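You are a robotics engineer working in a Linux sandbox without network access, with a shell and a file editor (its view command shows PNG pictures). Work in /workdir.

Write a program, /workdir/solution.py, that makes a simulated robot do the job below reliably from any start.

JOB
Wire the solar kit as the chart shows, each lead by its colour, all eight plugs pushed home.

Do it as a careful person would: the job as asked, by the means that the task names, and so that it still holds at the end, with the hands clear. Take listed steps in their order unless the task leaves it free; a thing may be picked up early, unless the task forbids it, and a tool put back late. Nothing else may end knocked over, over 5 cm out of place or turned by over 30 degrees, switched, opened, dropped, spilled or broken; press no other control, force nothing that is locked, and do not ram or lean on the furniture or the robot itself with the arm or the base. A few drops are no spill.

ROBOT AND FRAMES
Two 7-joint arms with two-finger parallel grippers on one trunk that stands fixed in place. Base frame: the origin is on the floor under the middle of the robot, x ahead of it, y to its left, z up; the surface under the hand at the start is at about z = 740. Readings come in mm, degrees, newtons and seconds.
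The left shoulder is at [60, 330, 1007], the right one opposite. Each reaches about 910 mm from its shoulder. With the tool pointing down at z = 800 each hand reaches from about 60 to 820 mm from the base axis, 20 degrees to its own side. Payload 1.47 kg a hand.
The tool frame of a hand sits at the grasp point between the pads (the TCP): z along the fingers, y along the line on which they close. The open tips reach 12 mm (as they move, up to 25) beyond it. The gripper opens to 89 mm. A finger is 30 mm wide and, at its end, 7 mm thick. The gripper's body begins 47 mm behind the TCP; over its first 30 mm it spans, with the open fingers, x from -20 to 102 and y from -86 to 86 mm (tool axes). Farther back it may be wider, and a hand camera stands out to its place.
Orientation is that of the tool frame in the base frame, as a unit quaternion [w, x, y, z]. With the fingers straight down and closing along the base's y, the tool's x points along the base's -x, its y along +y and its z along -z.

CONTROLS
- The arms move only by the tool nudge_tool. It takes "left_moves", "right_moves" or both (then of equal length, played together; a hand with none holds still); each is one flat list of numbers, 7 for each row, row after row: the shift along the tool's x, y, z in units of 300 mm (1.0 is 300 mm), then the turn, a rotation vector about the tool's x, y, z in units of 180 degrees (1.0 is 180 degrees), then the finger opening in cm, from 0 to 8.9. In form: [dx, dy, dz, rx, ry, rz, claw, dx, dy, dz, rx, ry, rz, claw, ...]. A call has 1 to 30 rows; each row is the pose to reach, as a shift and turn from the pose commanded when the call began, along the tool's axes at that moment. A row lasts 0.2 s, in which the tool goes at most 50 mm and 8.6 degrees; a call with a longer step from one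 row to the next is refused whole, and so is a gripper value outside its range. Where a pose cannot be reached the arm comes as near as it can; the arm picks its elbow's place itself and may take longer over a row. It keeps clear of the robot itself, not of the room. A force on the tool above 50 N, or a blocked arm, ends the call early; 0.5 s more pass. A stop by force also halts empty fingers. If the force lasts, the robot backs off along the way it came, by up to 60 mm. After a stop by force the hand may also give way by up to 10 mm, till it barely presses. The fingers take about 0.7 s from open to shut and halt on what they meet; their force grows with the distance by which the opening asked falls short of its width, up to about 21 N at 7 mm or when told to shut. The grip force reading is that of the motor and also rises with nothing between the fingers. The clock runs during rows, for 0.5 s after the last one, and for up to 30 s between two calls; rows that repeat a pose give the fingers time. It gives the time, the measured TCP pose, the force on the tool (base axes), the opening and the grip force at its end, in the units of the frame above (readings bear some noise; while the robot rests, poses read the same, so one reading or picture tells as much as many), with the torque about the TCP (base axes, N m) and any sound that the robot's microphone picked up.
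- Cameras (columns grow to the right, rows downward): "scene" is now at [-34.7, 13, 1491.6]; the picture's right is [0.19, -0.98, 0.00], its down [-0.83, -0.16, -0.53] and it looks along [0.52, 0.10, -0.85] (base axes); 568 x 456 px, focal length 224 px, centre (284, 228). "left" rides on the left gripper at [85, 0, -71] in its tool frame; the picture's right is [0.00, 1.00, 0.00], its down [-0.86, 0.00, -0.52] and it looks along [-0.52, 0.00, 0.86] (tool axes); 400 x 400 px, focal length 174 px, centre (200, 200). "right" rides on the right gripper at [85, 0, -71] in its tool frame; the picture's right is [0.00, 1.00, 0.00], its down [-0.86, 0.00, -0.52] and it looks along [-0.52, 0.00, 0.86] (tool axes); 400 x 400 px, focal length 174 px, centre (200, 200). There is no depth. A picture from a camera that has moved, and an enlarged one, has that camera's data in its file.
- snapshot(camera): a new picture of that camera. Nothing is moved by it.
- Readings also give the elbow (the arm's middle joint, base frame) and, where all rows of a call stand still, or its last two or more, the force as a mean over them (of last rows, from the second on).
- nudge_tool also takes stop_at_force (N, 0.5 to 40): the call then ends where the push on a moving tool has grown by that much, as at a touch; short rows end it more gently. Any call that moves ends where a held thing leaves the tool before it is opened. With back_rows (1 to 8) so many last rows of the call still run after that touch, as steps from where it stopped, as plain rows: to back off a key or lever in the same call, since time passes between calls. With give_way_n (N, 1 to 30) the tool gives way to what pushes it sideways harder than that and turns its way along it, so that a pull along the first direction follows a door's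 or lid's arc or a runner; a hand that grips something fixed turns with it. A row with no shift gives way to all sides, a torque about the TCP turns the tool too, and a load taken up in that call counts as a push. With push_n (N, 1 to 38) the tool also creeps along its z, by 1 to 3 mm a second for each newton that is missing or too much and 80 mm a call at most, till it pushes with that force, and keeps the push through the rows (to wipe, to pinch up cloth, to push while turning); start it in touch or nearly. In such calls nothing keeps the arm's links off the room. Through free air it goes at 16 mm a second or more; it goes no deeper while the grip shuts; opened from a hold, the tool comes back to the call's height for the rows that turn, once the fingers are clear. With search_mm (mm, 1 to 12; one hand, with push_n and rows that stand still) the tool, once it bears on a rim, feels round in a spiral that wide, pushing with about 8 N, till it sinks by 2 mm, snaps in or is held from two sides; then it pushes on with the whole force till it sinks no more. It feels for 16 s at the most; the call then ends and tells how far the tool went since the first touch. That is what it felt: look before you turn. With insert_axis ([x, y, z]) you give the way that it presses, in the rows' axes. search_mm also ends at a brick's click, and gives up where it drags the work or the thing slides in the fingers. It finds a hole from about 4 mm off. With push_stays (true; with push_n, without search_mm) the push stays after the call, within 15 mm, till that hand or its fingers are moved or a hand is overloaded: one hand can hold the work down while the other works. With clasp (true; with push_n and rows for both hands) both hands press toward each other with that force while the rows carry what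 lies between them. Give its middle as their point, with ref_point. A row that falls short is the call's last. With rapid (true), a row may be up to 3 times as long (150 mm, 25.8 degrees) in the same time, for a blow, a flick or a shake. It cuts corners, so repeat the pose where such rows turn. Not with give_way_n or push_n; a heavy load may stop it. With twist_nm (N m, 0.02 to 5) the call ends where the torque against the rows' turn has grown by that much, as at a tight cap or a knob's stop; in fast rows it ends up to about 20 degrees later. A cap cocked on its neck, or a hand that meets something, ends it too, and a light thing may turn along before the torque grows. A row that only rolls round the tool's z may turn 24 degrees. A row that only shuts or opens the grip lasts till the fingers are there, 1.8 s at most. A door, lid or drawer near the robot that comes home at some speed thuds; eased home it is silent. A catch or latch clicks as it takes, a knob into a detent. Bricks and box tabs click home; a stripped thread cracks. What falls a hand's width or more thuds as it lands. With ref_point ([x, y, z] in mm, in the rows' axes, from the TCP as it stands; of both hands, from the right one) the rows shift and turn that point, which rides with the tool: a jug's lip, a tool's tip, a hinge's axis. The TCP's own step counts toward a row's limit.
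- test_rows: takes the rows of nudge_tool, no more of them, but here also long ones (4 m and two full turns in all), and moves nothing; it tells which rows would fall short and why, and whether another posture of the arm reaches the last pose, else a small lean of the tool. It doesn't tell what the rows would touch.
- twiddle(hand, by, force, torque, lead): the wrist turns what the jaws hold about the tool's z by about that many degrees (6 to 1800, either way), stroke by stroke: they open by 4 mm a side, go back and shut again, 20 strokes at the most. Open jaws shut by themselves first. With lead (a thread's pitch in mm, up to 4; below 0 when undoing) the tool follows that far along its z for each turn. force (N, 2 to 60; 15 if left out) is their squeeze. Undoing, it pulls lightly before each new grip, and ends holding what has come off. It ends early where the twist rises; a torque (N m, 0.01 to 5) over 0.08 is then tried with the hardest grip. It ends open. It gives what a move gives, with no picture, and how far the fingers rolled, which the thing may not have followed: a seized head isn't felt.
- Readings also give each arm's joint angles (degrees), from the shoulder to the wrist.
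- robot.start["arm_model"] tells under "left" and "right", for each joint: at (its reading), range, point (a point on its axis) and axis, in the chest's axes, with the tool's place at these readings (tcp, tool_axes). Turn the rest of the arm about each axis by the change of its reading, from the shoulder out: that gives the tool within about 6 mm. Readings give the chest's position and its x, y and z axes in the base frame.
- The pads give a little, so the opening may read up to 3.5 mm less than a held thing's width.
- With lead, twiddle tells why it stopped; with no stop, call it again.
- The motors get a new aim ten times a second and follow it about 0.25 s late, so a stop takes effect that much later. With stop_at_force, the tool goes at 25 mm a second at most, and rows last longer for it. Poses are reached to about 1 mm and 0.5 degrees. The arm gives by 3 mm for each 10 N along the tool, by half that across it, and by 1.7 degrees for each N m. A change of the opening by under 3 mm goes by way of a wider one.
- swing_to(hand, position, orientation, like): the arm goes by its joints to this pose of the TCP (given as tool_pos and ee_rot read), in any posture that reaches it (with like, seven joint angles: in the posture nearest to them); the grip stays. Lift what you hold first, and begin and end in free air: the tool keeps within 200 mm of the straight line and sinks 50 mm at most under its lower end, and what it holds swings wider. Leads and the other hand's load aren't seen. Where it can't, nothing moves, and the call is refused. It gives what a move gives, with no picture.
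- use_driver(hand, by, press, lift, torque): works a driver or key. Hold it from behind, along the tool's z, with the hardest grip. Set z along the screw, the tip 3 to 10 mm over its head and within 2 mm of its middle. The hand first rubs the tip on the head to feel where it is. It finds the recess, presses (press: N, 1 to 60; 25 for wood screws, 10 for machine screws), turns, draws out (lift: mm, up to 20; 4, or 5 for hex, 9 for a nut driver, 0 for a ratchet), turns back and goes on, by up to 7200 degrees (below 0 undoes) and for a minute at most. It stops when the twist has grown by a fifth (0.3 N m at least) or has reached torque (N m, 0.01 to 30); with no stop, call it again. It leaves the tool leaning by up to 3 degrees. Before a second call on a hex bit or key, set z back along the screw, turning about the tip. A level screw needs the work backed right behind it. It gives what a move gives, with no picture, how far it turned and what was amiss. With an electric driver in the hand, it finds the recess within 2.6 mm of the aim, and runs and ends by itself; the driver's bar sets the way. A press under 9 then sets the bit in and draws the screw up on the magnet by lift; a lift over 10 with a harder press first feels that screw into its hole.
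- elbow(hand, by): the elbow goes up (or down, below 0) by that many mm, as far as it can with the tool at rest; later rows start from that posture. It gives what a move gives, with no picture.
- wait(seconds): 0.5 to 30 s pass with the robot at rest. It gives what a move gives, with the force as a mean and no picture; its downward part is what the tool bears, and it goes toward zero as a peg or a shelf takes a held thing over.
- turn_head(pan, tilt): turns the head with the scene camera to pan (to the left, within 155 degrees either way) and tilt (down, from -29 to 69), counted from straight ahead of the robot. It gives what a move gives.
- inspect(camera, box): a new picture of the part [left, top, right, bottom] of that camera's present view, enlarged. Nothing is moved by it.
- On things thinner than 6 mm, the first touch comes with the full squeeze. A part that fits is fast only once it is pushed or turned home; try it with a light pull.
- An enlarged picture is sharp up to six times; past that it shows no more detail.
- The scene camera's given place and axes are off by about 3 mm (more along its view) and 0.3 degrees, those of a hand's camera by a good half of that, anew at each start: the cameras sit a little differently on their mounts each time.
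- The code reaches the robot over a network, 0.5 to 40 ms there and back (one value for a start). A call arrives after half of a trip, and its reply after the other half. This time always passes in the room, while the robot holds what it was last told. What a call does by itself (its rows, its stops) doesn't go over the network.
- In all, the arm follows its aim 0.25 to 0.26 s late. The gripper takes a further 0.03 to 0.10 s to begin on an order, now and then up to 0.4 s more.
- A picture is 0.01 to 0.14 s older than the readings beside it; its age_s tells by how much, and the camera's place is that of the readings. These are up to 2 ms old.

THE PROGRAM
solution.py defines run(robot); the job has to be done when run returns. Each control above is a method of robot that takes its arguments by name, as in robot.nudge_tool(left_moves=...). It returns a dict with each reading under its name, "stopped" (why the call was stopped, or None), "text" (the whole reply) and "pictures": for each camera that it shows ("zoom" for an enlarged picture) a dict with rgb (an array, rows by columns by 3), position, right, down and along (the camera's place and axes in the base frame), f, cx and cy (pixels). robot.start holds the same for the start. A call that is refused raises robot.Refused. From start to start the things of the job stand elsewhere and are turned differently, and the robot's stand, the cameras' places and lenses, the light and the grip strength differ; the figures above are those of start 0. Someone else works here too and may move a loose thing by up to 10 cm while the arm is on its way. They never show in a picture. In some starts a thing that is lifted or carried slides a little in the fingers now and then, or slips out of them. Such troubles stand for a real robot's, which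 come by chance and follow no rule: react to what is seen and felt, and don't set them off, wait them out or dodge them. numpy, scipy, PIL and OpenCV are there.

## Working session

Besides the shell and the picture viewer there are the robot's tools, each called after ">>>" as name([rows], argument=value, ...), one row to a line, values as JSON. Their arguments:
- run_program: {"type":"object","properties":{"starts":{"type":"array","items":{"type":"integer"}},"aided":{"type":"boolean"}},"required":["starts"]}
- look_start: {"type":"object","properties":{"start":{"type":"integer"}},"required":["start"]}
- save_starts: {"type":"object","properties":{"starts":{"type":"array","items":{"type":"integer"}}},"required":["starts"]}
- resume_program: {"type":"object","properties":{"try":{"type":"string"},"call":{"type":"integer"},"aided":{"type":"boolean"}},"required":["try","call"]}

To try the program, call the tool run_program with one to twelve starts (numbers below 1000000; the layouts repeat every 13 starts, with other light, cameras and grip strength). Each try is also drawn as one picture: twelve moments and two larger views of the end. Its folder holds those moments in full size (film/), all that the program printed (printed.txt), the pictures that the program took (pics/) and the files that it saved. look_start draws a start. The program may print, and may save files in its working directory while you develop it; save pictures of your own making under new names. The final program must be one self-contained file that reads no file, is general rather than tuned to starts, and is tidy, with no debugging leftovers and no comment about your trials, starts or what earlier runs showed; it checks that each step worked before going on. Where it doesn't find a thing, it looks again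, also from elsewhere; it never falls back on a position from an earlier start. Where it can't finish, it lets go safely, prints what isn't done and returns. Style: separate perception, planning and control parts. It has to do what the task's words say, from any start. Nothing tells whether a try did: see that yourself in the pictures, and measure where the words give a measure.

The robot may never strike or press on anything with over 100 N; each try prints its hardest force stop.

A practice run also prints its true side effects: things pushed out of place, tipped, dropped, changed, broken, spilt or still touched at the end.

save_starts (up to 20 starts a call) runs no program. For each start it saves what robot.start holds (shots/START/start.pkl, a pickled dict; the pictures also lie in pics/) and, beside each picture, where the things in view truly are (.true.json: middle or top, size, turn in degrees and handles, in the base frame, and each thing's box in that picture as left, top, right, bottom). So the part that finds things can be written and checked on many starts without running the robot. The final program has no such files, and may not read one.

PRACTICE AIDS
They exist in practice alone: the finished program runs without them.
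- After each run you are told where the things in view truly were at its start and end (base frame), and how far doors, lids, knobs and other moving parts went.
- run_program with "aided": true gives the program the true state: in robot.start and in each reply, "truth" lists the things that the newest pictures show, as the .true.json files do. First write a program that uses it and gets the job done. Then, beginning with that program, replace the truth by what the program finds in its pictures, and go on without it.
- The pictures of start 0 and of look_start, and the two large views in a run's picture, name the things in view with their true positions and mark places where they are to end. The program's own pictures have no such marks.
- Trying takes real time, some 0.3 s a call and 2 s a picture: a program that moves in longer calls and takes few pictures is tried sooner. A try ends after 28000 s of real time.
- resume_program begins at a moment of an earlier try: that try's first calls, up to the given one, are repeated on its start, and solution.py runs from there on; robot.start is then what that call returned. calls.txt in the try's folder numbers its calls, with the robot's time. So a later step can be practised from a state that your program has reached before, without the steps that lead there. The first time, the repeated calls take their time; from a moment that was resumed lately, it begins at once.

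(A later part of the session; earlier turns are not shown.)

```bash
cd /workdir/dev; ls; wc -l p*.py; cat p0_head.py p1_perception.py
```

```text
build.py
cmp.py
dbg.py
ed.py
exp1.py
heads.py
inj.py
lg.sh
lib.py
mod.py
moves.py
old
p0_head.py
p1_perception.py
p2_planning.py
p3_control.py
sh2.py
show.py
sm.py
t1.py
t10.py
t11.py
t12.py
t13.py
t14.py
t15.py
t16.py
t17.py
t18.py
t2.py
t3.py
t4.py
t5.py
t6.py
t7.py
t8.py
t9.py
util.py
  133 p0_head.py
  533 p1_perception.py
  351 p2_planning.py
  512 p3_control.py
 1529 total
"""Wire the solar kit as its chart shows.

The head camera finds the sockets and reads their labels and the chart. Then, until every socket
shows a seated plug of the right colour, the bench is surveyed and one plug is dealt with: a hand
measures it with its own camera, picks it up and pushes it in until it snaps. A plug that cannot
be gripped properly where it lies is first moved into the open.

Lengths are in mm, angles in degrees, forces in N, and places in the robot's base frame.
"""
from contextlib import suppress
from dataclasses import dataclass, field, replace
from functools import lru_cache
from itertools import product

import cv2
import numpy as np
from scipy import ndimage
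from scipy.optimize import least_squares, linear_sum_assignment
from scipy.spatial.transform import Rotation

UP = np.array([0.0, 0.0, 1.0])
BENCH_Z = 740.0

# The parts. Places along a plug count from its middle toward its pin.
PLUG_RADIUS = 6.0
PLUG_TIP = 24.0
PLUG_FRONT = 16.0
PLUG_REAR = -13.0
PLUG_TAIL = -24.0
SLEEVE_RADIUS = 2.8
PIN_LENGTH = PLUG_TIP - PLUG_FRONT
CABLE_LENGTH = 400.0
SOCKET_RADIUS = 9.0
SOCKET_RECESS = 1.5

COLOURS = ("red", "white", "blue", "orange")
UNIT_LABELS = ("SOLAR", "1", "2", "3")
DEVICE_LABELS = ("PANEL", "A", "B", "C")


class Setback(Exception):
    """A step did not work out."""


def unit(vector):
    return vector / np.linalg.norm(vector, axis=-1, keepdims=True)


def heading(yaw):
    """The level direction with this yaw."""
    return np.array([np.cos(np.radians(yaw)), np.sin(np.radians(yaw)), 0.0])


def yaw_of(direction):
    return float(np.degrees(np.arctan2(direction[1], direction[0])))


def left_of(direction):
    return unit(np.cross(UP, direction))


def at_height(point, z):
    return np.array([point[0], point[1], z])


def path_length(points):
    return np.linalg.norm(np.diff(points, axis=0), axis=1).sum()


@dataclass(eq=False)
class Plug:
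    colour: str
    centre: np.ndarray
    axis: np.ndarray

    def at(self, along):
        return self.centre + along * self.axis

    def is_near(self, other, reach):
        return self.colour == other.colour and np.linalg.norm(self.centre - other.centre) < reach

    @property
    def pitch(self):
        return np.degrees(np.arcsin(self.axis[2]))


@dataclass(eq=False)
class Socket:
    """A socket at `position` for the head camera, and at `seen_by[side]` for a hand's camera."""
    label: str
    position: np.ndarray
    colour: str = ""
    seen_by: dict = field(default_factory=dict)
    filled: bool = False
    checked: bool = False

    def seated_plug(self, inward, side=None):
        """Its plug, pushed home, as that hand's camera or else the head camera would see it."""
        mouth = self.seen_by.get(side, self.position)
        return Plug(self.colour, mouth - PLUG_FRONT * inward, inward)


@dataclass
class Kit:
    """The row of devices: a point on the foot of its front, and the way plugs go in."""
    foot: np.ndarray
    inward: np.ndarray
    sockets: list = field(default_factory=list)

    @property
    def left(self):
        return left_of(self.inward)

    def distance(self, points):
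        """How far points lie in front of the devices."""
        return (self.foot - points) @ self.inward

    def place(self, distance, left, height):
        return self.foot - distance * self.inward + left * self.left + height * UP

    def shift(self, vector):
        self.foot = self.foot + vector
        for socket in self.sockets:
            socket.position = socket.position + vector

    def sockets_for(self, colour):
        return [socket for socket in self.sockets if socket.colour == colour]

    def other_socket(self, socket):
        """The socket for the other end of this one's lead."""
        return next(other for other in self.sockets_for(socket.colour) if other is not socket)


# ======================================================================================
# Perception
# ======================================================================================

# Colours of the leads and of what is none, as multiples of the bench mat's colour.
LEAD_TINTS = {"red": (2.3, 0.47, 0.5), "white": (2.95, 1.65, 1.9),
              "blue": (0.75, 0.72, 1.4), "orange": (2.95, 1.05, 0.57)}
OTHER_TINTS = ((0.8, 0.47, 0.6), (0.4, 0.25, 0.3), (0.2, 0.14, 0.16), (2.8, 1.4, 0.25))
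MAT, OTHER = len(COLOURS), len(COLOURS) + 1

# Colours of the chart's bars, as multiples of its paper's colour.
BAR_TINTS = {"red": (0.8, 0.2, 0.2), "white": (1.0, 1.0, 1.0),
             "blue": (0.2, 0.4, 0.8), "orange": (1.05, 0.6, 0.2)}

GLYPHS = {"1": ("..#..", "###..", "..#..", "..#..", "..#..", "..#..", "#####"),
          "2": (".###.", "#...#", "...##", "..##.", ".##..", "##...", "#####"),
          "3": (".###.", "#...#", "....#", "..##.", "....#", "#...#", ".###."),
          "A": ("..#..", "..#..", ".#.#.", ".#.#.", ".###.", "#...#", "#...#"),
          "B": ("####.", "#...#", "#...#", "####.", "#...#", "#...#", "####."),
          "C": (".###.", "#...#", "#....", "#....", "#....", "#...#", ".###.")}


def interpolate(image, pixels):
    """The image's values at an array (rows, columns, 2) of pixel places; 0 outside."""
    pixels = np.asarray(pixels, np.float32)
    return cv2.remap(image, pixels[..., 0], pixels[..., 1], cv2.INTER_LINEAR)


class View:
    """A picture with its camera."""

    def __init__(self, picture):
        self.rgb = np.asarray(picture["rgb"], np.float32)
        self.eye = np.asarray(picture["position"], float)
        self.axes = np.array([picture["right"], picture["down"], picture["along"]], float)
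        self.focal = float(picture["f"])
        self.middle = np.array([picture["cx"], picture["cy"]], float) - 0.5
        self.size = np.array(self.rgb.shape[1::-1])

    def project(self, points):
        local = (points - self.eye) @ self.axes.T
        return self.middle + self.focal * local[..., :2] / np.maximum(local[..., 2:], 1.0)

    def rays(self, pixels):
        slope = (np.asarray(pixels, float) - self.middle) / self.focal
        return unit(slope @ self.axes[:2] + self.axes[2])

    def hit(self, pixels, point, normal):
        """Where the rays of these pixels meet a plane."""
        rays = self.rays(pixels)
        return self.eye + rays * ((point - self.eye) @ normal / (rays @ normal))[..., None]

    def margin(self, points):
        """How many pixels inside the picture's border points lie."""
        pixels = self.project(points)
        return np.minimum(pixels, self.size - 1 - pixels).min(axis=-1)

    def pixels_per_mm(self, point):
        return self.focal / ((point - self.eye) @ self.axes[2])


class Sheet:
    """A rectangle in space, drawn straight-on from one or more views."""

    def __init__(self, views, corner, across, down, size, step):
        self.corner, self.step = corner, step
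        self.axes = np.array([across, down])
        columns, rows = np.meshgrid(np.arange(size[0] / step), np.arange(size[1] / step))
        self.points = self.world(np.dstack([columns, rows]))
        self.rgb = np.zeros(self.points.shape, np.float32)
        best = np.zeros(columns.shape)
        for view in views:
            margin = view.margin(self.points)
            better = margin > best
            self.rgb[better] = interpolate(view.rgb, view.project(self.points))[better]
            best = np.maximum(best, margin)

    def world(self, cells):
        return self.corner + self.step * np.asarray(cells, float) @ self.axes

    def cells(self, points):
        return (points - self.corner) @ self.axes.T / self.step

    def look_up(self, layer, points):
        """The values that a layer of this sheet has at an array of points."""
        cells = np.moveaxis(self.cells(points), -1, 0)
        return ndimage.map_coordinates(layer, cells[::-1], order=0, mode="nearest")


# ---- The kit and its chart -----------------------------------------------------------

def yellow_mask(rgb):
    red, green, blue = np.moveaxis(rgb, -1, 0)
    return (red > 0.9 * green) & (green > 0.75 * red) & (blue < 0.5 * green) & (green > 50)


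def find_kit(view):
    """The kit's front, from the lower edge of the yellow battery unit; None if it isn't seen."""
    count, blobs, stats, middles = cv2.connectedComponentsWithStats(
        yellow_mask(view.rgb).astype(np.uint8))
    for blob in sorted(range(1, count), key=lambda k: -stats[k, cv2.CC_STAT_AREA]):
        middle = view.hit(middles[blob], (BENCH_Z + 70) * UP, UP)
        side = np.sqrt(stats[blob, cv2.CC_STAT_AREA]) / view.pixels_per_mm(middle)
        if not (250 < np.hypot(*middle[:2]) < 1000 and 110 < side < 260):
            continue
        mask = blobs == blob
        columns = np.flatnonzero(mask.any(axis=0))
        rows = len(mask) - 0.5 - mask[::-1, columns].argmax(axis=0)
        edge = view.hit(np.column_stack([columns, rows]), BENCH_Z * UP, UP)
        kept = edge
        for tolerance in (12, 6, 3):
            line = cv2.fitLine(kept[:, :2].astype(np.float32), cv2.DIST_L1, 0, 0.01, 0.01).ravel()
            inward = np.array([line[1], -line[0], 0.0])
            kept = edge[np.abs((edge[:, :2] - line[2:]) @ inward[:2]) < tolerance]
            if len(kept) < len(edge) / 2:
                break
        else:
            foot = kept.mean(axis=0)
            return Kit(foot, inward * np.sign(inward @ foot))
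    return None


def disc_contrast(sheet):
    """How much darker than its surround, on every side, a socket's disc at each cell is."""
    grey = sheet.rgb.max(axis=2)
    reach = int(1.6 * SOCKET_RADIUS / sheet.step)
    down, across = np.mgrid[-reach:reach + 1, -reach:reach + 1] * sheet.step / SOCKET_RADIUS
    radius, angle = np.hypot(across, down), np.degrees(np.arctan2(across, down))

    def mean(zone):
        return cv2.filter2D(grey, -1, (zone / zone.sum()).astype(np.float32))

    contrasts = []
    for side in (-108, -36, 36, 108):
        sector = np.abs(angle - side) < 36
        disc = mean(sector & (radius > 0.55) & (radius < 0.95))
        surround = mean(sector & (radius > 1.05) & (radius < 1.45))
        contrasts.append((surround - disc) / (surround + disc + 20))
    return np.min(contrasts, axis=0)


def find_sockets(views, kit):
    """The eight labelled sockets in the kit's front; empty if they aren't all seen."""
    sheet = Sheet(views, kit.place(0, 500, 120), -kit.left, -UP, (1000, 120), 0.5)
    contrast = disc_contrast(sheet)
    on_unit, on_devices = [], []
    for _ in range(len(UNIT_LABELS + DEVICE_LABELS)):
        row, column = np.unravel_index(contrast.argmax(), contrast.shape)
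        if contrast[row, column] < 0.15:
            return []
        cv2.circle(contrast, (int(column), int(row)), int(25 / sheet.step), 0, -1)
        position = sheet.world((column, row))
        centres = [disc_centre(view, position, kit.inward) for view in views]
        position = next((centre for centre in centres if centre is not None), position)
        label = Sheet(views, position + 24 * kit.left + 32 * UP, -kit.left, -UP, (48, 22), 0.25)
        group = on_unit if yellow_mask(label.rgb).mean() > 0.3 else on_devices
        group.append((position, last_word(label.rgb, 0.25 * len(label.rgb))))
    sockets = []
    for group, labels in ((on_unit, UNIT_LABELS), (on_devices, DEVICE_LABELS)):
        names = name_words([word for _, word in group], labels)
        if not names:
            return []
        sockets += [Socket(name, position) for name, (position, _) in zip(names, group)]
    return sorted(sockets, key=lambda socket: -socket.position @ kit.left)


def last_word(rgb, least_height):
    """The ink of the last word in a line of dark print, cut out tightly; None if there is none."""
    grey = rgb[..., :2].mean(axis=2)
    paper = np.percentile(grey, 75)
    ink = np.clip((paper - grey) / max(paper - np.percentile(grey, 2), 1.0), 0, 1)
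    marks, _ = ndimage.label(ink > 0.5)
    letters = [(rows, columns) for rows, columns in ndimage.find_objects(marks)
               if rows.stop - rows.start >= least_height and rows.start > 0
               and columns.start > 0 and columns.stop < ink.shape[1]]
    if not letters:
        return None
    letters.sort(key=lambda letter: -letter[1].stop)
    rows, columns = letters[0]
    first = columns.start
    for _, letter in letters[1:]:
        if first - letter.stop > 0.33 * (rows.stop - rows.start):
            break
        first = min(first, letter.start)
    return ink[rows, first:columns.stop]


def likeness(word, label):
    """How well a word's ink matches a label: by shape for one letter, by length for a word."""
    is_long = word.shape[1] > 1.7 * word.shape[0]
    if label not in GLYPHS or is_long:
        return float(is_long and label not in GLYPHS)
    glyph = np.array([[mark == "#" for mark in row] for row in GLYPHS[label]], float)
    small = cv2.resize(word, glyph.shape[::-1], interpolation=cv2.INTER_AREA)
    return float(np.corrcoef(small.ravel(), glyph.ravel())[0, 1])


def name_words(words, labels):
    """Gives each word one of the labels; empty if they can't be read."""
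    if len(words) != len(labels) or any(word is None for word in words):
        return []
    scores = np.nan_to_num([[likeness(word, label) for label in labels] for word in words])
    rows, columns = linear_sum_assignment(scores, maximize=True)
    return [labels[k] for k in columns] if scores[rows, columns].min() > 0.3 else []


def chart_boxes(rgb, darkness):
    """The insides of the chart's framed fields, as (left, top, width, height)."""
    grey = rgb.min(axis=2)
    paper = cv2.blur(cv2.morphologyEx(grey, cv2.MORPH_CLOSE, np.ones((21, 21))), (9, 9))
    _, _, stats, _ = cv2.connectedComponentsWithStats(
        (grey > darkness * paper).astype(np.uint8), connectivity=4)
    return [(x, y, w, h) for x, y, w, h, area in stats[1:]
            if 0.1 < w / rgb.shape[1] < 0.3 and 1.8 < w / h < 4.5 and area > 0.5 * w * h]


def read_chart(view, kit):
    """The colour that the chart asks for at each label; empty if it can't be read."""
    sheet = Sheet([view], kit.place(-180, 260, 460), -kit.left, -UP, (680, 400), 0.7)
    for darkness in (0.8, 0.88, 0.7):
        boxes = sorted(chart_boxes(sheet.rgb, darkness))
        if len(boxes) == 2 * len(COLOURS):
            break
    else:
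        return {}
    sides = [sorted(side, key=lambda box: box[1]) for side in (boxes[:4], boxes[4:])]
    misfits = []
    for (x, y, w, h), (end_x, end_y, _, end_h) in zip(*sides):
        paper = np.percentile(sheet.rgb[y:y + h, x:x + w], 75, axis=(0, 1))
        lines = [np.linspace((x + w + 10, y + share * h), (end_x - 10, end_y + share * end_h), 40)
< truncated lines 408-415 >
...- 2], 0.25 * h)
                 for x, y, w, h in side]
        wiring.update(zip(name_words(words, labels), colours))
    return wiring if len(wiring) == 2 * len(COLOURS) else {}


# ---- Outlines fitted to edges --------------------------------------------------------

def edges_near(image, pixels, normals, reach):
    """For each pixel the offset along its normal of the image's steepest fall, and that slope."""
    offsets = np.arange(-np.ceil(reach) - 1.5, np.ceil(reach) + 2, 0.5)
    profiles = interpolate(image, pixels[:, None] + offsets[:, None] * normals[:, None])
    slopes = -2 * ndimage.gaussian_filter1d(profiles, 1.6, axis=1, order=1)
    peak = 2 + slopes[:, 2:-2].argmax(axis=1)
    before, best, after = (slopes[np.arange(len(peak)), peak + k] for k in (-1, 0, 1))
    shift = 0.5 * (before - after) / np.minimum(before - 2 * best + after, -1e-6)
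    return offsets[peak] + 0.5 * np.clip(shift, -1, 1), best


def fit_outline(outline, count, pictures, reaches):
    """Fits the parameters of a bright thing's outline to the edges in some (view, image) pairs.

    outline(parameters, view) gives points on it and points just outside it. Its `count`
    parameters are expected between -1 and 1; edges are sought within each of `reaches` (mm) in
    turn. Returns the parameters and, for each picture, which points lie on an edge.
    """
    def misses(parameters, targets):
        return [((view.project(outline(parameters, view)[0]) - found) * normals).sum(axis=1) / scale
                for view, found, normals, scale, _ in targets]

    def residuals(parameters, targets, slack):
        miss = np.concatenate(misses(parameters, targets)) * np.hstack([t[-1] for t in targets])
        forgiving = slack * np.sign(miss) * np.sqrt(np.log1p((miss / slack) ** 2))
        return np.concatenate([forgiving, 0.3 * parameters])

    parameters = np.zeros(count)
    for reach in reaches:
        targets = []
        for view, image in pictures:
            points, outside = outline(parameters, view)
            pixels, scale = view.project(points), view.pixels_per_mm(points.mean(axis=0))
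            normals = unit(view.project(outside) - pixels)
            offsets, strengths = edges_near(image, pixels, normals, reach * scale)
            usable = (strengths > 2) & (view.margin(points) > reach * scale + 3)
            targets.append((view, pixels + offsets[:, None] * normals, normals, scale, usable))
        parameters = least_squares(residuals, parameters, args=(targets, reach / 5), max_nfev=20).x
    on_edge = [target[-1] & (np.abs(miss) < max(0.4, 0.6 / target[3]))
               for miss, target in zip(misses(parameters, targets), targets)]
    return parameters, on_edge


def disc_centre(view, guess, inward, degrees=360):
    """A socket's centre in the plane of a guess, from the top of its rim; None if unclear."""
    plane = np.array([left_of(inward), UP])
    angles = np.radians(np.arange(5, degrees, 10) - degrees / 2)
    rim = SOCKET_RADIUS * np.column_stack([np.sin(angles), np.cos(angles)]) @ plane

    def outline(parameters, _):
        points = guess + 3 * parameters[:2] @ plane + rim * (1 + 0.05 * parameters[2])
        return points, points + 0.01 * rim

    if view.margin(guess + 1.5 * rim).min() < 0:
        return None
    parameters, (on_edge,) = fit_outline(outline, 3, [(view, -view.rgb.max(axis=2))], (2.0, 1.0))
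    return guess + 3 * parameters[:2] @ plane if on_edge.mean() > 0.6 else None


def triangulate_socket(views, guess, inward):
    """A socket's place from two or more views; None if they don't agree on one."""
    rays = []
    for view in views:
        sheet = Sheet([view], guess + 32 * (left_of(inward) + UP), -left_of(inward), -UP,
                      (64, 64), 0.5)
        contrast = disc_contrast(sheet) * (np.linalg.norm(sheet.points - guess, axis=2) < 18)
        if contrast.max() > 0.15:
            centre = disc_centre(view, sheet.points.reshape(-1, 3)[contrast.argmax()], inward)
            if centre is not None:
                rays.append((view.eye, unit(centre - view.eye)))
    if len(rays) < 2:
        return None
    across = [np.eye(3) - np.outer(ray, ray) for _, ray in rays]
    point = np.linalg.solve(sum(across), sum(m @ eye for m, (eye, _) in zip(across, rays)))
    miss = max(np.linalg.norm(m @ (point - eye)) for m, (eye, _) in zip(across, rays))
    return point if miss < 1.2 and np.linalg.norm(point - guess) < 25 else None


# Which of a plug's outline points belong to its front rim, its flanks and its rear.
RIM, FLANKS, REAR = slice(0, 15), slice(15, 31), slice(31, None)


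def plug_outline(plug, view):
    """Points on the outline of a plug seen from behind, and points just outside it."""
    side = unit(np.cross(plug.axis, view.eye - plug.centre))
    top = np.cross(side, plug.axis)
    sight = unit(plug.centre - view.eye)
    # A rim is seen as an ellipse, whose normals lean toward the plug's axis.
    ahead = unit(plug.axis - (plug.axis @ sight) * sight) / max(abs(plug.axis @ sight), 0.2)

    def arc(along, radius, degrees):
        cos, sin = np.cos(np.radians(degrees))[:, None], np.sin(np.radians(degrees))[:, None]
        return plug.at(along) + radius * (cos * top + sin * side), cos * ahead + sin * side

    def line(ends, radii, sign, count):
        spine = np.linspace(plug.at(ends[0]), plug.at(ends[1]), count)
        width = sign * np.linspace(*radii, count)[:, None]
        return spine + width * side, np.tile(sign * side, (count, 1))

    parts = [arc(PLUG_FRONT - 1.8, PLUG_RADIUS, np.linspace(-63, 63, 15))]
    for sign in (1, -1):
        parts.append(line((PLUG_REAR + 2, PLUG_FRONT - 4), (PLUG_RADIUS, PLUG_RADIUS), sign, 8))
    for sign in (1, -1):
        parts += [arc(PLUG_REAR + 0.5, PLUG_RADIUS, sign * np.linspace(105, 138, 4)),
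                  line((PLUG_TAIL + 4, PLUG_TAIL + 1), (SLEEVE_RADIUS + 0.5, SLEEVE_RADIUS), sign, 3),
                  arc(PLUG_TAIL + 0.5, SLEEVE_RADIUS, sign * np.linspace(105, 130, 3))]
    points, outward = (np.vstack(part) for part in zip(*parts))
    return points, points + 0.01 * outward


def lead_signal(view, colour):
    """An image in which a lead of this colour is brighter than the bench and the devices."""
    red, green, blue = np.moveaxis(view.rgb, -1, 0)
    if colour == "white":
        return view.rgb.min(axis=2)
    if colour == "blue":
        return np.maximum(blue - green, -0.2 * blue)
    return red - green


def fit_plug(plug, views, shifts, yaw, pitch):
    """Fits a plug that may be off by about these vectors, and by these turns about its front.

    Returns the fitted plug and the shares of its front rim, flanks and rear found on edges.
    """
    turns = np.radians([yaw * left_of(plug.axis), pitch * UP])

    def moved(parameters):
        axis = unit(plug.axis + parameters[:2] @ turns)
        front = plug.at(PLUG_FRONT) + parameters[2:] @ np.array(shifts)
        return Plug(plug.colour, front - PLUG_FRONT * axis, axis)

    pictures = [(view, lead_signal(view, plug.colour)) for view in views]
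    parameters, on_edge = fit_outline(lambda values, view: plug_outline(moved(values), view),
                                      2 + len(shifts), pictures, (3.0, 2.0, 1.0, 1.0))
    shares = [np.mean([found[part] for found in on_edge]) for part in (RIM, FLANKS, REAR)]
    return moved(parameters), shares


def measure_lying_plug(guess, views):
    """The exact pose of a plug on the bench, or None; two views also give its height."""
    level = [5 * guess.axis, 5 * left_of(guess.axis)]
    front, tail = guess.at(PLUG_FRONT), guess.at(PLUG_TAIL)
    best, least_score = None, 1.6
    # A cable that arches up lifts the plug's tail.
    for lift in (0, 8, 16):
        axis = unit(front - views[0].hit(views[0].project(tail), tail + lift * UP, UP))
        plug = Plug(guess.colour, front - PLUG_FRONT * axis, axis)
        plug, shares = fit_plug(plug, views[:1], level, yaw=10, pitch=1)
        if len(views) > 1:
            plug, shares = fit_plug(plug, views, level + [5 * UP], yaw=10, pitch=6)
        if sum(shares) > least_score:
            best, least_score = plug, sum(shares) + 0.15
    return best


def measure_held_plug(expected, view):
    """The pose of a plug between the fingers; None if it is far from the expected one."""
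    left = left_of(expected.axis)
    across_sight = unit(np.cross(left, expected.centre - view.eye))
    shifts = [3 * left, 3 * across_sight]
    plug, (rim, flanks, rear) = fit_plug(expected, [view], shifts, yaw=0.5, pitch=1)
    return plug if rim > 0.5 and flanks + rear > 0.4 else None


def measure_plugged_plug(seated, view):
    """The pose of a plug in its socket and how far it is from home; None if it isn't seen."""
    mouth = disc_centre(view, seated.at(PLUG_FRONT), seated.axis, degrees=180)
    if mouth is None:
        return None
    guess = Plug(seated.colour, mouth - (PLUG_FRONT + 1) * seated.axis, seated.axis)
    plug, (rim, flanks, _) = fit_plug(guess, [view], [5 * seated.axis, left_of(seated.axis)],
                                      yaw=4, pitch=6)
    gap = (mouth - plug.at(PLUG_FRONT)) @ seated.axis + SOCKET_RECESS
    return (plug, gap) if rim > 0.45 and flanks > 0.45 else None


# ---- The bench -----------------------------------------------------------------------

def mat_colour(rgb):
    red, green, blue = np.moveaxis(rgb, -1, 0)
    mat = rgb[(green > 1.3 * red) & (green > 1.03 * blue) & (green < 1.7 * blue) & (green > 35)]
    if len(mat) < 100:
        raise Setback("the bench isn't in the picture")
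    return np.median(mat, axis=0)


def classify(rgb, mat):
    """Each pixel's class, given the mat's colour: an index into COLOURS, MAT or OTHER."""
    def features(tints):
        red, green, blue = np.moveaxis(np.log(np.asarray(tints, np.float32) + 0.05), -1, 0)
        return np.stack([red - green, blue - green, 0.25 * (red + green + blue)], axis=-1)

    samples = [(MAT, np.full(3, light)) for light in (0.4, 0.6, 0.8, 1.0, 1.3)]
    samples += [(OTHER, tint) for tint in OTHER_TINTS]
    for index, colour in enumerate(COLOURS):
        tint = np.array(LEAD_TINTS[colour])
        samples += [(index, light * tint) for light in (0.6, 0.8, 1.0, 1.25)]
        samples.append((index, 0.7 * tint + 0.2))
    classes, tints = zip(*samples)
    known = features(tints)
    nearness = features(rgb / mat) @ known.T - 0.5 * (known ** 2).sum(axis=1)
    return np.array(classes, np.uint8)[nearness.argmax(axis=-1)]


def zone(ahead, left, step=2.0):
    """A grid of (ahead, left) offsets that fills a rectangle."""
    spans = [np.linspace(low, high, int((high - low) / step) + 1) for low, high in (ahead, left)]
    return np.dstack(np.meshgrid(*spans)).reshape(-1, 2)


def shows_plug(views, plug):
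    """Whether a seated plug's colour is seen all along it, up to where it hides the dark socket."""
    view = max(views, key=lambda view: view.margin(plug.centre))
    offsets = [zone((along, along + 6), (-3, 3), 1.5) for along in (-10, 0, PLUG_FRONT - 6)]
    points = plug.centre + np.array(offsets) @ (plug.axis, left_of(plug.axis))
    classes = classify(interpolate(view.rgb, view.project(points)), mat_colour(view.rgb))
    return bool((classes == COLOURS.index(plug.colour)).mean(axis=1).min() > 0.5)


class Bench(Sheet):
    """A patch of the bench seen from above, with the class of each square millimetre."""

    def __init__(self, views, middle, inward, size):
        left = left_of(inward)
        corner = at_height(middle, BENCH_Z + PLUG_RADIUS - 1) + np.dot(size, (left, inward)) / 2
        super().__init__(views, corner, -left, -inward, size, 1.0)
        mat = mat_colour(self.rgb)
        self.classes = classify(self.rgb, mat)
        # Where red or orange blurs into the green mat, the mix is a dull grey.
        warm = (self.layer("red") + self.layer("orange")) > 0
        fringe = ndimage.binary_dilation(warm, iterations=3) & ~warm
        self.classes[fringe & (self.rgb[..., 2] < 1.15 * mat[2])] = MAT

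    def layer(self, colour):
        return (self.classes == COLOURS.index(colour)).astype(np.float32)

    def clutter(self, but=None, width=3):
        """The layer of all that is at least so wide and isn't mat or a lead of the colour `but`."""
        free = self.classes == MAT
        if but:
            free |= self.classes == COLOURS.index(but)
        shape = cv2.getStructuringElement(cv2.MORPH_ELLIPSE, (width, width))
        return cv2.morphologyEx((~free).astype(np.float32), cv2.MORPH_OPEN, shape)

    def cover(self, layer, centres, yaws, offsets):
        """The mean of a layer over a zone laid at each centre with each yaw."""
        ahead = np.array([heading(yaw) for yaw in yaws])
        turned = offsets[:, :1, None] * ahead + offsets[:, 1:, None] * left_of(ahead)
        return self.look_up(layer, centres[:, None, None] + turned).mean(axis=1)

    def plugs(self, colour):
        """The plugs of a colour that lie on the bench, the clearest first."""
        own = self.layer(colour)
        thick = cv2.blur(own, (9, 9)) > 0.55
        thick[1::2], thick[:, 1::2] = False, False
        centres = self.points[thick]
        if not len(centres):
            return []
        yaws = np.arange(-180, 180, 7.5)
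        beside = zone((-14, 20), (9, 12), 3)
        body = self.cover(own, centres, yaws, zone((-14, 16), (-4.5, 4.5), 3))
        scores = (body - self.cover(own, centres, yaws, np.vstack([beside, beside * (1, -1)]))
                  + 0.3 * self.cover(own, centres, yaws, zone((-30, -18), (-1, 1)))
                  - 0.3 * self.cover(own, centres, yaws, zone((21, 31), (-2, 2))))
        scores[body < 0.6] = 0
        plugs = []
        while scores.max() > 0.7 and len(plugs) < 4:
            index, turn = np.unravel_index(scores.argmax(), scores.shape)
            centre = at_height(centres[index], BENCH_Z + PLUG_RADIUS)
            plugs.append(Plug(colour, centre, heading(yaws[turn])))
            along, aside = ((centres - centre) @ axis for axis in (plugs[-1].axis,
                                                                   left_of(plugs[-1].axis)))
            scores[(np.abs(along) < 26) & (np.abs(aside) < 10)] = 0
        return plugs

    def follow_cable(self, plug, length, stride=5.0):
        """Points along a plug's cable, a stride apart, as far as it can be followed."""
        own = cv2.GaussianBlur(self.layer(plug.colour), (0, 0), 1.0)
        turns = np.arange(-36, 37, 4.0)
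        path, yaw, unseen = [plug.at(PLUG_TAIL)], yaw_of(-plug.axis), 0
        while len(path) * stride <= length and unseen < 4:
            seen = self.cover(own, path[-1][None], yaw + turns, zone((3, 13), (0, 0)))[0]
            best = (seen - 0.003 * np.abs(turns)).argmax()
            unseen = 0 if seen[best] > 0.25 else unseen + 1
            yaw += 0 if unseen else turns[best]
            path.append(path[-1] + stride * heading(yaw))
        return np.array(path[:len(path) - unseen])
```

```bash
cd /workdir/dev; cat p2_planning.py
```

```text
# ======================================================================================
# Planning
# ======================================================================================

SIDES = ("left", "right")

# The slightly open gripper, in its tool frame: the finger tips' forward corner, and all corners.
FINGER_CORNER = np.array([-15.0, 0.0, 25.0])
FINGER_WIDTH = 30.0
GRIPPER_CORNERS = np.array([(x, sign * y, z) for sign in (1, -1) for x, y, z in (
    (-15, 18, 25), (15, 18, 25), (-8, 63, -42), (8, 63, -42), (-22, 51, -47), (32, 51, -47),
    (-56, 18, -79), (-36, 50, -110), (110, 14, -80))])

# The fingers lean forward, so that the gripper's body stays clear of the devices.
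LEAN = 16.0
FINGER_CLEARANCE = 0.4
GRIP_SETBACK = 5.0
PLUG_WIDTHS = (2 * PLUG_RADIUS - 3.6, 2 * PLUG_RADIUS + 1.2)
CABLE_WIDTHS = (0.3, 6.0)
DEVICE_HEIGHT = 155.0
CARRY_HEIGHT = 66.0
MOST_CROWDING = 0.03


@dataclass
class Pose:
    position: np.ndarray
    rotation: np.ndarray

    def moved(self, shift):
        return Pose(self.position + shift, self.rotation)

    def to_base(self, local):
        return self.position + local @ self.rotation.T

    def to_tool(self, points):
        return (points - self.position) @ self.rotation

    def turn_to(self, other):
        """The rotation vector, in this pose's axes, that leads to the other."""
        return Rotation.from_matrix(self.rotation.T @ other.rotation).as_rotvec(degrees=True)

    def toward(self, other, share):
        turn = Rotation.from_rotvec(share * self.turn_to(other), degrees=True).as_matrix()
        return Pose(self.position + share * (other.position - self.position), self.rotation @ turn)

    def take(self, plug):
        """A plug of the base frame in this tool frame."""
        return Plug(plug.colour, self.to_tool(plug.centre), plug.axis @ self.rotation)

    def carry(self, held):
        """A plug of this tool frame in the base frame."""
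        return Plug(held.colour, self.to_base(held.centre), self.rotation @ held.axis)


def attitude(direction, lean):
    """The tool's axes with the fingers down, leaning toward a direction and closing across it."""
    turn = Rotation.from_euler("ZY", (yaw_of(direction), -lean), degrees=True)
    return turn.as_matrix() @ np.diag([-1.0, 1.0, -1.0])


def finger_pose(corner, direction, lean=LEAN):
    """The pose that puts the finger tips' forward corner at a point."""
    rotation = attitude(direction, lean)
    return Pose(corner - rotation @ FINGER_CORNER, rotation)


def bench_pose(corner, direction, lean=LEAN):
    """As `finger_pose`, at the height where the finger tips just clear the bench."""
    height = BENCH_Z + FINGER_CLEARANCE + FINGER_WIDTH * np.sin(np.radians(max(lean, 0)))
    return finger_pose(at_height(corner, height), direction, lean)


def grasp_pose(plug):
    """The grip on a lying plug with which it can be plugged in."""
    slant = plug.pitch if abs(plug.pitch) > 3 else 0
    return bench_pose(plug.at(PLUG_FRONT - GRIP_SETBACK), plug.axis, LEAN + slant)


def sleeve_pose(plug):
    """The grip behind a plug's body, from where the fingers push against its shoulder."""
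    return finger_pose(plug.at(PLUG_REAR - 1.5) - PLUG_RADIUS * UP, plug.axis)


def pinch_pose(point, direction):
    """The upright grip on a part of a lead that runs in this direction, or against it."""
    return bench_pose(point + FINGER_WIDTH / 2 * direction, direction, lean=0)


def hover_pose(grasp, kit):
    """A viewpoint above a grasp and beside it, on the side away from the devices."""
    aside = grasp.rotation[:, 1]
    return grasp.moved(65 * UP - np.copysign(55, aside @ kit.inward) * aside)


def overview_pose(plug, kit):
    """A viewpoint from which the hand's camera sees a plug and its cable past the fingers."""
    ahead = min(50, kit.distance(plug.centre) - 55)
    return finger_pose(plug.centre + 130 * UP + ahead * kit.inward, kit.inward, lean=0)


def socket_viewpoint(socket, kit, left, height):
    corner = socket.position - 35 * kit.inward + left * kit.left + height * UP
    return finger_pose(corner, kit.inward)


def aiming_pose(held, tip, direction):
    """The pose that holds a plug level, pointing along a direction, with its tip at a point."""
    lean = np.degrees(np.arctan2(held.axis[2], -held.axis[0]))
    rotation = attitude(direction, np.clip(lean, LEAN - 3, LEAN + 8))
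    return Pose(tip - rotation @ held.at(PLUG_TIP), rotation)


def carry_route(grasp, held, mouth, kit):
    """From a grasp over the seated plugs to where the plug is seen against its dark socket."""
    before = aiming_pose(held, mouth - 22 * kit.inward + SOCKET_RADIUS * UP, kit.inward)
    rise = BENCH_Z + CARRY_HEIGHT - mouth[2] - SOCKET_RADIUS
    return [grasp.moved((CARRY_HEIGHT - PLUG_RADIUS) * UP),
            before.moved(rise * UP - 10 * kit.inward), before]


def device_clearance(pose, kit):
    """How far a hand at the bench stays in front of the devices."""
    corners = pose.to_base(GRIPPER_CORNERS)
    return kit.distance(corners[corners[:, 2] < BENCH_Z + DEVICE_HEIGHT]).min()


def has_room(pose, kit, margin=10):
    """Whether a hand at the bench keeps a margin to the devices and the plugs seated in them."""
    seated = [socket.seated_plug(kit.inward) for socket in kit.sockets if socket.filled]
    gaps = [np.hypot(*(plug.at(PLUG_TAIL) - pose.position)[:2]) - 36 for plug in seated]
    return min([device_clearance(pose, kit), *gaps]) > margin


def crowding(bench, clutter, centre, direction, length=(-17, 17)):
    """How much of the room that the fingers need on both sides of a part of a lead is taken."""
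    beside = zone(length, (10.5, 19.5), 1.5)
    offsets = np.vstack([beside, beside * (1, -1)])
    return bench.cover(clutter, centre[None], [yaw_of(direction)], offsets).item()


def covering(bench, clutter, centre, direction, width):
    """How much of a strip along a part of a lead, as long as the fingers are wide, is taken."""
    offsets = zone((-FINGER_WIDTH / 2, FINGER_WIDTH / 2), (-width / 2, width / 2), 1.5)
    return bench.cover(clutter, centre[None], [yaw_of(direction)], offsets).item()


def lies_free(bench, plug):
    """Whether no lead is in the way of a plug's grasp; the fingers' raised front clears a cable."""
    clutter, place = bench.clutter(), (plug.centre, plug.axis)
    taken = (crowding(bench, clutter, *place, (-20, -4))
             + covering(bench, bench.clutter(plug.colour), *place, PLUG_RADIUS))
    return taken < MOST_CROWDING and crowding(bench, clutter, *place, (-4, 12)) < 8 * MOST_CROWDING


def is_overlaid(view, plug):
    """Whether a hand's view shows another lead where the fingers would take it along."""
    patch = Bench([view], plug.centre, plug.axis, (60, 60))
    leads = patch.clutter(plug.colour) * (patch.classes != OTHER)
    return covering(patch, leads, plug.at(-4), plug.axis, 20) > 0.05


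def hands_for(point, kit):
    """Both sides, the one nearer to a point of the kit first."""
    middle = np.median([socket.position @ kit.left for socket in kit.sockets])
    return SIDES if point @ kit.left > middle else SIDES[::-1]


# ---- The order of the plugs ----------------------------------------------------------

@dataclass(eq=False)
class Task:
    """A lying plug and its socket, with its lead's other plug and that one's socket."""
    plug: Plug
    socket: Socket
    other_plug: Plug
    other_socket: Socket


def open_tasks(plugs, kit):
    """Gives each of the lying plugs the empty socket of its colour on its side."""
    tasks = []
    for colour in COLOURS:
        sockets = kit.sockets_for(colour)
        empty = [socket for socket in sockets if not socket.filled]
        lying = [plug for plug in plugs if plug.colour == colour][:len(empty)]
        plug_for = dict(zip(empty, sorted(lying, key=lambda plug: -plug.centre @ kit.left)))
        for socket, other in (sockets, sockets[::-1]):
            if socket in plug_for:
                other_plug = plug_for.get(other, other.seated_plug(kit.inward))
                tasks.append(Task(plug_for[socket], socket, other_plug, other))
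    return tasks


def plugging_route(task, kit):
    """The main poses that a hand passes through in a task."""
    grasp, mouth = grasp_pose(task.plug), task.socket.position
    held = grasp.take(task.plug)
    return [socket_viewpoint(task.socket, kit, 0, 65), hover_pose(grasp, kit), grasp,
            *carry_route(grasp, held, mouth, kit),
            aiming_pose(held, mouth + 12 * kit.inward, kit.inward)]


def cable_shape(start, end, end_is_held=True):
    """A guess at how a cable lies between two plugs: a smooth curve of its length."""
    share = np.linspace(0, 1, 60)[:, None]
    weights = np.array([1, 3, 3, 1]) * share ** np.arange(4) * (1 - share) ** np.arange(4)[::-1]
    first, last = start.at(PLUG_TAIL), end.at(PLUG_TAIL)
    for handle in np.arange(20, CABLE_LENGTH, 10):
        bend = first - handle * start.axis
        cable = weights @ [first, bend, last - handle * end.axis if end_is_held
                           else bend + (last - first) / 3, last]
        if path_length(cable) > CABLE_LENGTH:
            break
    return cable


def swivelled(plug, seated):
    """A lying plug as its cable will turn it once the lead's other plug is seated."""
    cable = cable_shape(seated, plug, end_is_held=False)
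    return Plug(plug.colour, plug.centre, heading(yaw_of(plug.centre - cable[-12])))


def order_costs(tasks, kit):
    """For each task the trouble to be expected from cables in the way, if it is done first."""
    seated = {socket: socket.seated_plug(kit.inward) for socket in kit.sockets}
    lying = {task.socket: task.plug for task in tasks}
    other = {socket: kit.other_socket(socket) for socket in kit.sockets}
    turned = {socket: swivelled(plug, seated[other[socket]]) if other[socket] in lying else plug
              for socket, plug in lying.items()}
    leads = [lead for lead in map(kit.sockets_for, COLOURS)
             if all(socket.filled or socket in lying for socket in lead)]

    def plug_of(socket, waiting):
        if socket not in waiting:
            return seated[socket]
        return lying[socket] if other[socket] in waiting else turned[socket]

    @lru_cache(maxsize=None)
    def shape(first, second):
        return np.vstack([first.centre, cable_shape(first, second), second.centre])

    @lru_cache(maxsize=None)
    def awkwardness(plug):
        return 2.0 * (device_clearance(grasp_pose(plug), kit) < 15) + 0.3 * (1 - plug.axis @ kit.inward)

    def trouble(socket, waiting):
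        plug, other_plug = plug_of(socket, waiting), plug_of(other[socket], waiting)
        shapes = [shape(*(plug_of(end, waiting) for end in lead))
                  for lead in leads if socket not in lead] + [shape(plug, other_plug)[15:]]
        gaps = np.array([np.hypot(*(points - plug.at(-5)).T[:2]).min() for points in shapes])
        # A taut cable drags its other end along.
        span = np.linalg.norm(socket.position - other_plug.centre)
        drag = max(0.0, span / CABLE_LENGTH - 0.8) * (other[socket] in waiting)
        return np.exp(-(gaps / 40) ** 2).sum() + 4 * drag + awkwardness(plug)

    def cost(socket, waiting):
        return trouble(socket, waiting) + least_cost(waiting - {socket})

    @lru_cache(maxsize=None)
    def least_cost(waiting):
        return min((cost(socket, waiting) for socket in waiting), default=0)

    return [cost(task.socket, frozenset(lying)) for task in tasks]


# ---- Making room ---------------------------------------------------------------------

@dataclass
class Shift:
    """A way to move a plug: a pinch on its lead, the widths that may have, and where it goes."""
    cost: float
    grip: Pose
    widths: tuple
    route: list


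def spot_costs(bench, task, kit):
    """For each place on the bench, how badly it suits a task's plug."""
    comes_along = np.linalg.norm(bench.points - task.plug.at(-15), axis=2) < 45
    clutter = np.where(comes_along, bench.clutter(task.plug.colour), bench.clutter())
    taken = cv2.GaussianBlur(cv2.blur(clutter, (44, 50)), (0, 0), 6)
    distance = kit.distance(bench.points)
    return 3000 * taken + 5 * (np.maximum(100 - distance, 0) + np.maximum(distance - 220, 0))


def free_spot(bench, task, kit, near):
    """A task's plug as it would lie, pointing at the devices, at a clear place near a point."""
    from_other = bench.points - task.other_plug.centre
    own_side = np.sign((task.socket.position - task.other_socket.position) @ kit.left) * kit.left
    # A cable loops if its plug is pushed back or past the other one, and must not come taut.
    costs = (spot_costs(bench, task, kit) + 0.5 * np.linalg.norm(bench.points - near, axis=2)
             + 0.5 * np.maximum((near - bench.points) @ kit.inward, 0)
             + np.maximum(60 - from_other @ own_side, 0)
             + 3 * np.maximum(np.linalg.norm(from_other, axis=2) - 0.7 * CABLE_LENGTH, 0))
    middle = bench.points.reshape(-1, 3)[costs.argmin()]
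    return Plug(task.plug.colour, at_height(middle, BENCH_Z + PLUG_RADIUS), kit.inward)


def lifts(bench, task, kit):
    """Ways to lift a plug onto a clear spot, with a pinch on its body that may rest on cables."""
    plug, spot = task.plug, free_spot(bench, task, kit, task.plug.centre)
    needed = (yaw_of(spot.axis) - yaw_of(plug.axis) + 180) % 360 - 180
    clutter, foreign, bulky = bench.clutter(), bench.clutter(plug.colour), bench.clutter(width=9)
    for along in (0, 12, -12):
        place = (plug.at(along), plug.axis)
        cost = (abs(along) + 100 * crowding(bench, clutter, *place)
                + 1000 * crowding(bench, bulky, *place)
                + 1000 * covering(bench, foreign, *place, 2 * PLUG_RADIUS))
        for share, way in product((1, 0.5), (1, -1)):
            axis = heading(yaw_of(plug.axis) + share * needed)
            grip = pinch_pose(plug.at(along), way * plug.axis).moved(2 * UP)
            end = pinch_pose(spot.centre + along * axis, way * axis).moved(3.5 * UP)
            yield Shift(cost + 0.4 * (1 - share) * abs(needed) - 10 * way * plug.axis @ kit.inward,
                        grip, PLUG_WIDTHS, [grip.moved(35 * UP), end.moved(35 * UP), end])


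def tows(bench, task, kit):
    """Ways to drag a plug to a clearer place by its cable, which then runs straight to the hand."""
    plug = task.plug
    ways = np.repeat([heading(yaw) for yaw in range(0, 360, 10)], 9, axis=0)
    drags = np.tile(np.linspace(40, 120, 9), 36)
    spots = plug.centre + drags[:, None] * ways
    costs = (bench.look_up(spot_costs(bench, task, kit), spots) + 0.3 * drags
             + 40 * (1 + ways @ kit.inward))
    clutter, foreign = bench.clutter(), bench.clutter(plug.colour)
    path = bench.follow_cable(plug, 0.6 * CABLE_LENGTH)
    for index in range(3, len(path) - 3, 2):
        point = path[index - 2:index + 3].mean(axis=0)
        direction = unit(path[index - 3] - path[index + 3])
        length = path_length(path[:index + 1])
        ends = spots + 0.95 * (length - PLUG_TAIL) * ways
        spans = np.linalg.norm(ends - task.other_plug.at(PLUG_TAIL), axis=1)
        totals = (costs + 3 * np.maximum(spans - 0.85 * (CABLE_LENGTH - length), 0)
                  + 5 * np.maximum(kit.distance(ends) - 300, 0) + 40 * (1 + ways @ direction))
        taken = (crowding(bench, clutter, point, direction)
                 + covering(bench, foreign, point, direction, 3 * PLUG_RADIUS))
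        for way in (direction, -direction):
            grip, end = pinch_pose(point, way), pinch_pose(ends[totals.argmin()], way).moved(4 * UP)
            cost = 30 + 0.3 * length + 1000 * taken + 0.3 * totals.min() - 10 * way @ kit.inward
            yield Shift(cost, grip, CABLE_WIDTHS, [grip.moved(14 * UP), end.moved(10 * UP), end])


def shifts(bench, task, kit, pinched):
    """The ways to move a plug, the best first; a pinch where one was tried before comes later."""
    def cost(shift):
        nearby = sum(np.linalg.norm(shift.grip.position - place) < 25 for place in pinched)
        return shift.cost + 80 * nearby

    return sorted((shift for shift in (*lifts(bench, task, kit), *tows(bench, task, kit))
                   if has_room(shift.grip, kit) and has_room(shift.route[-1], kit)), key=cost)
```

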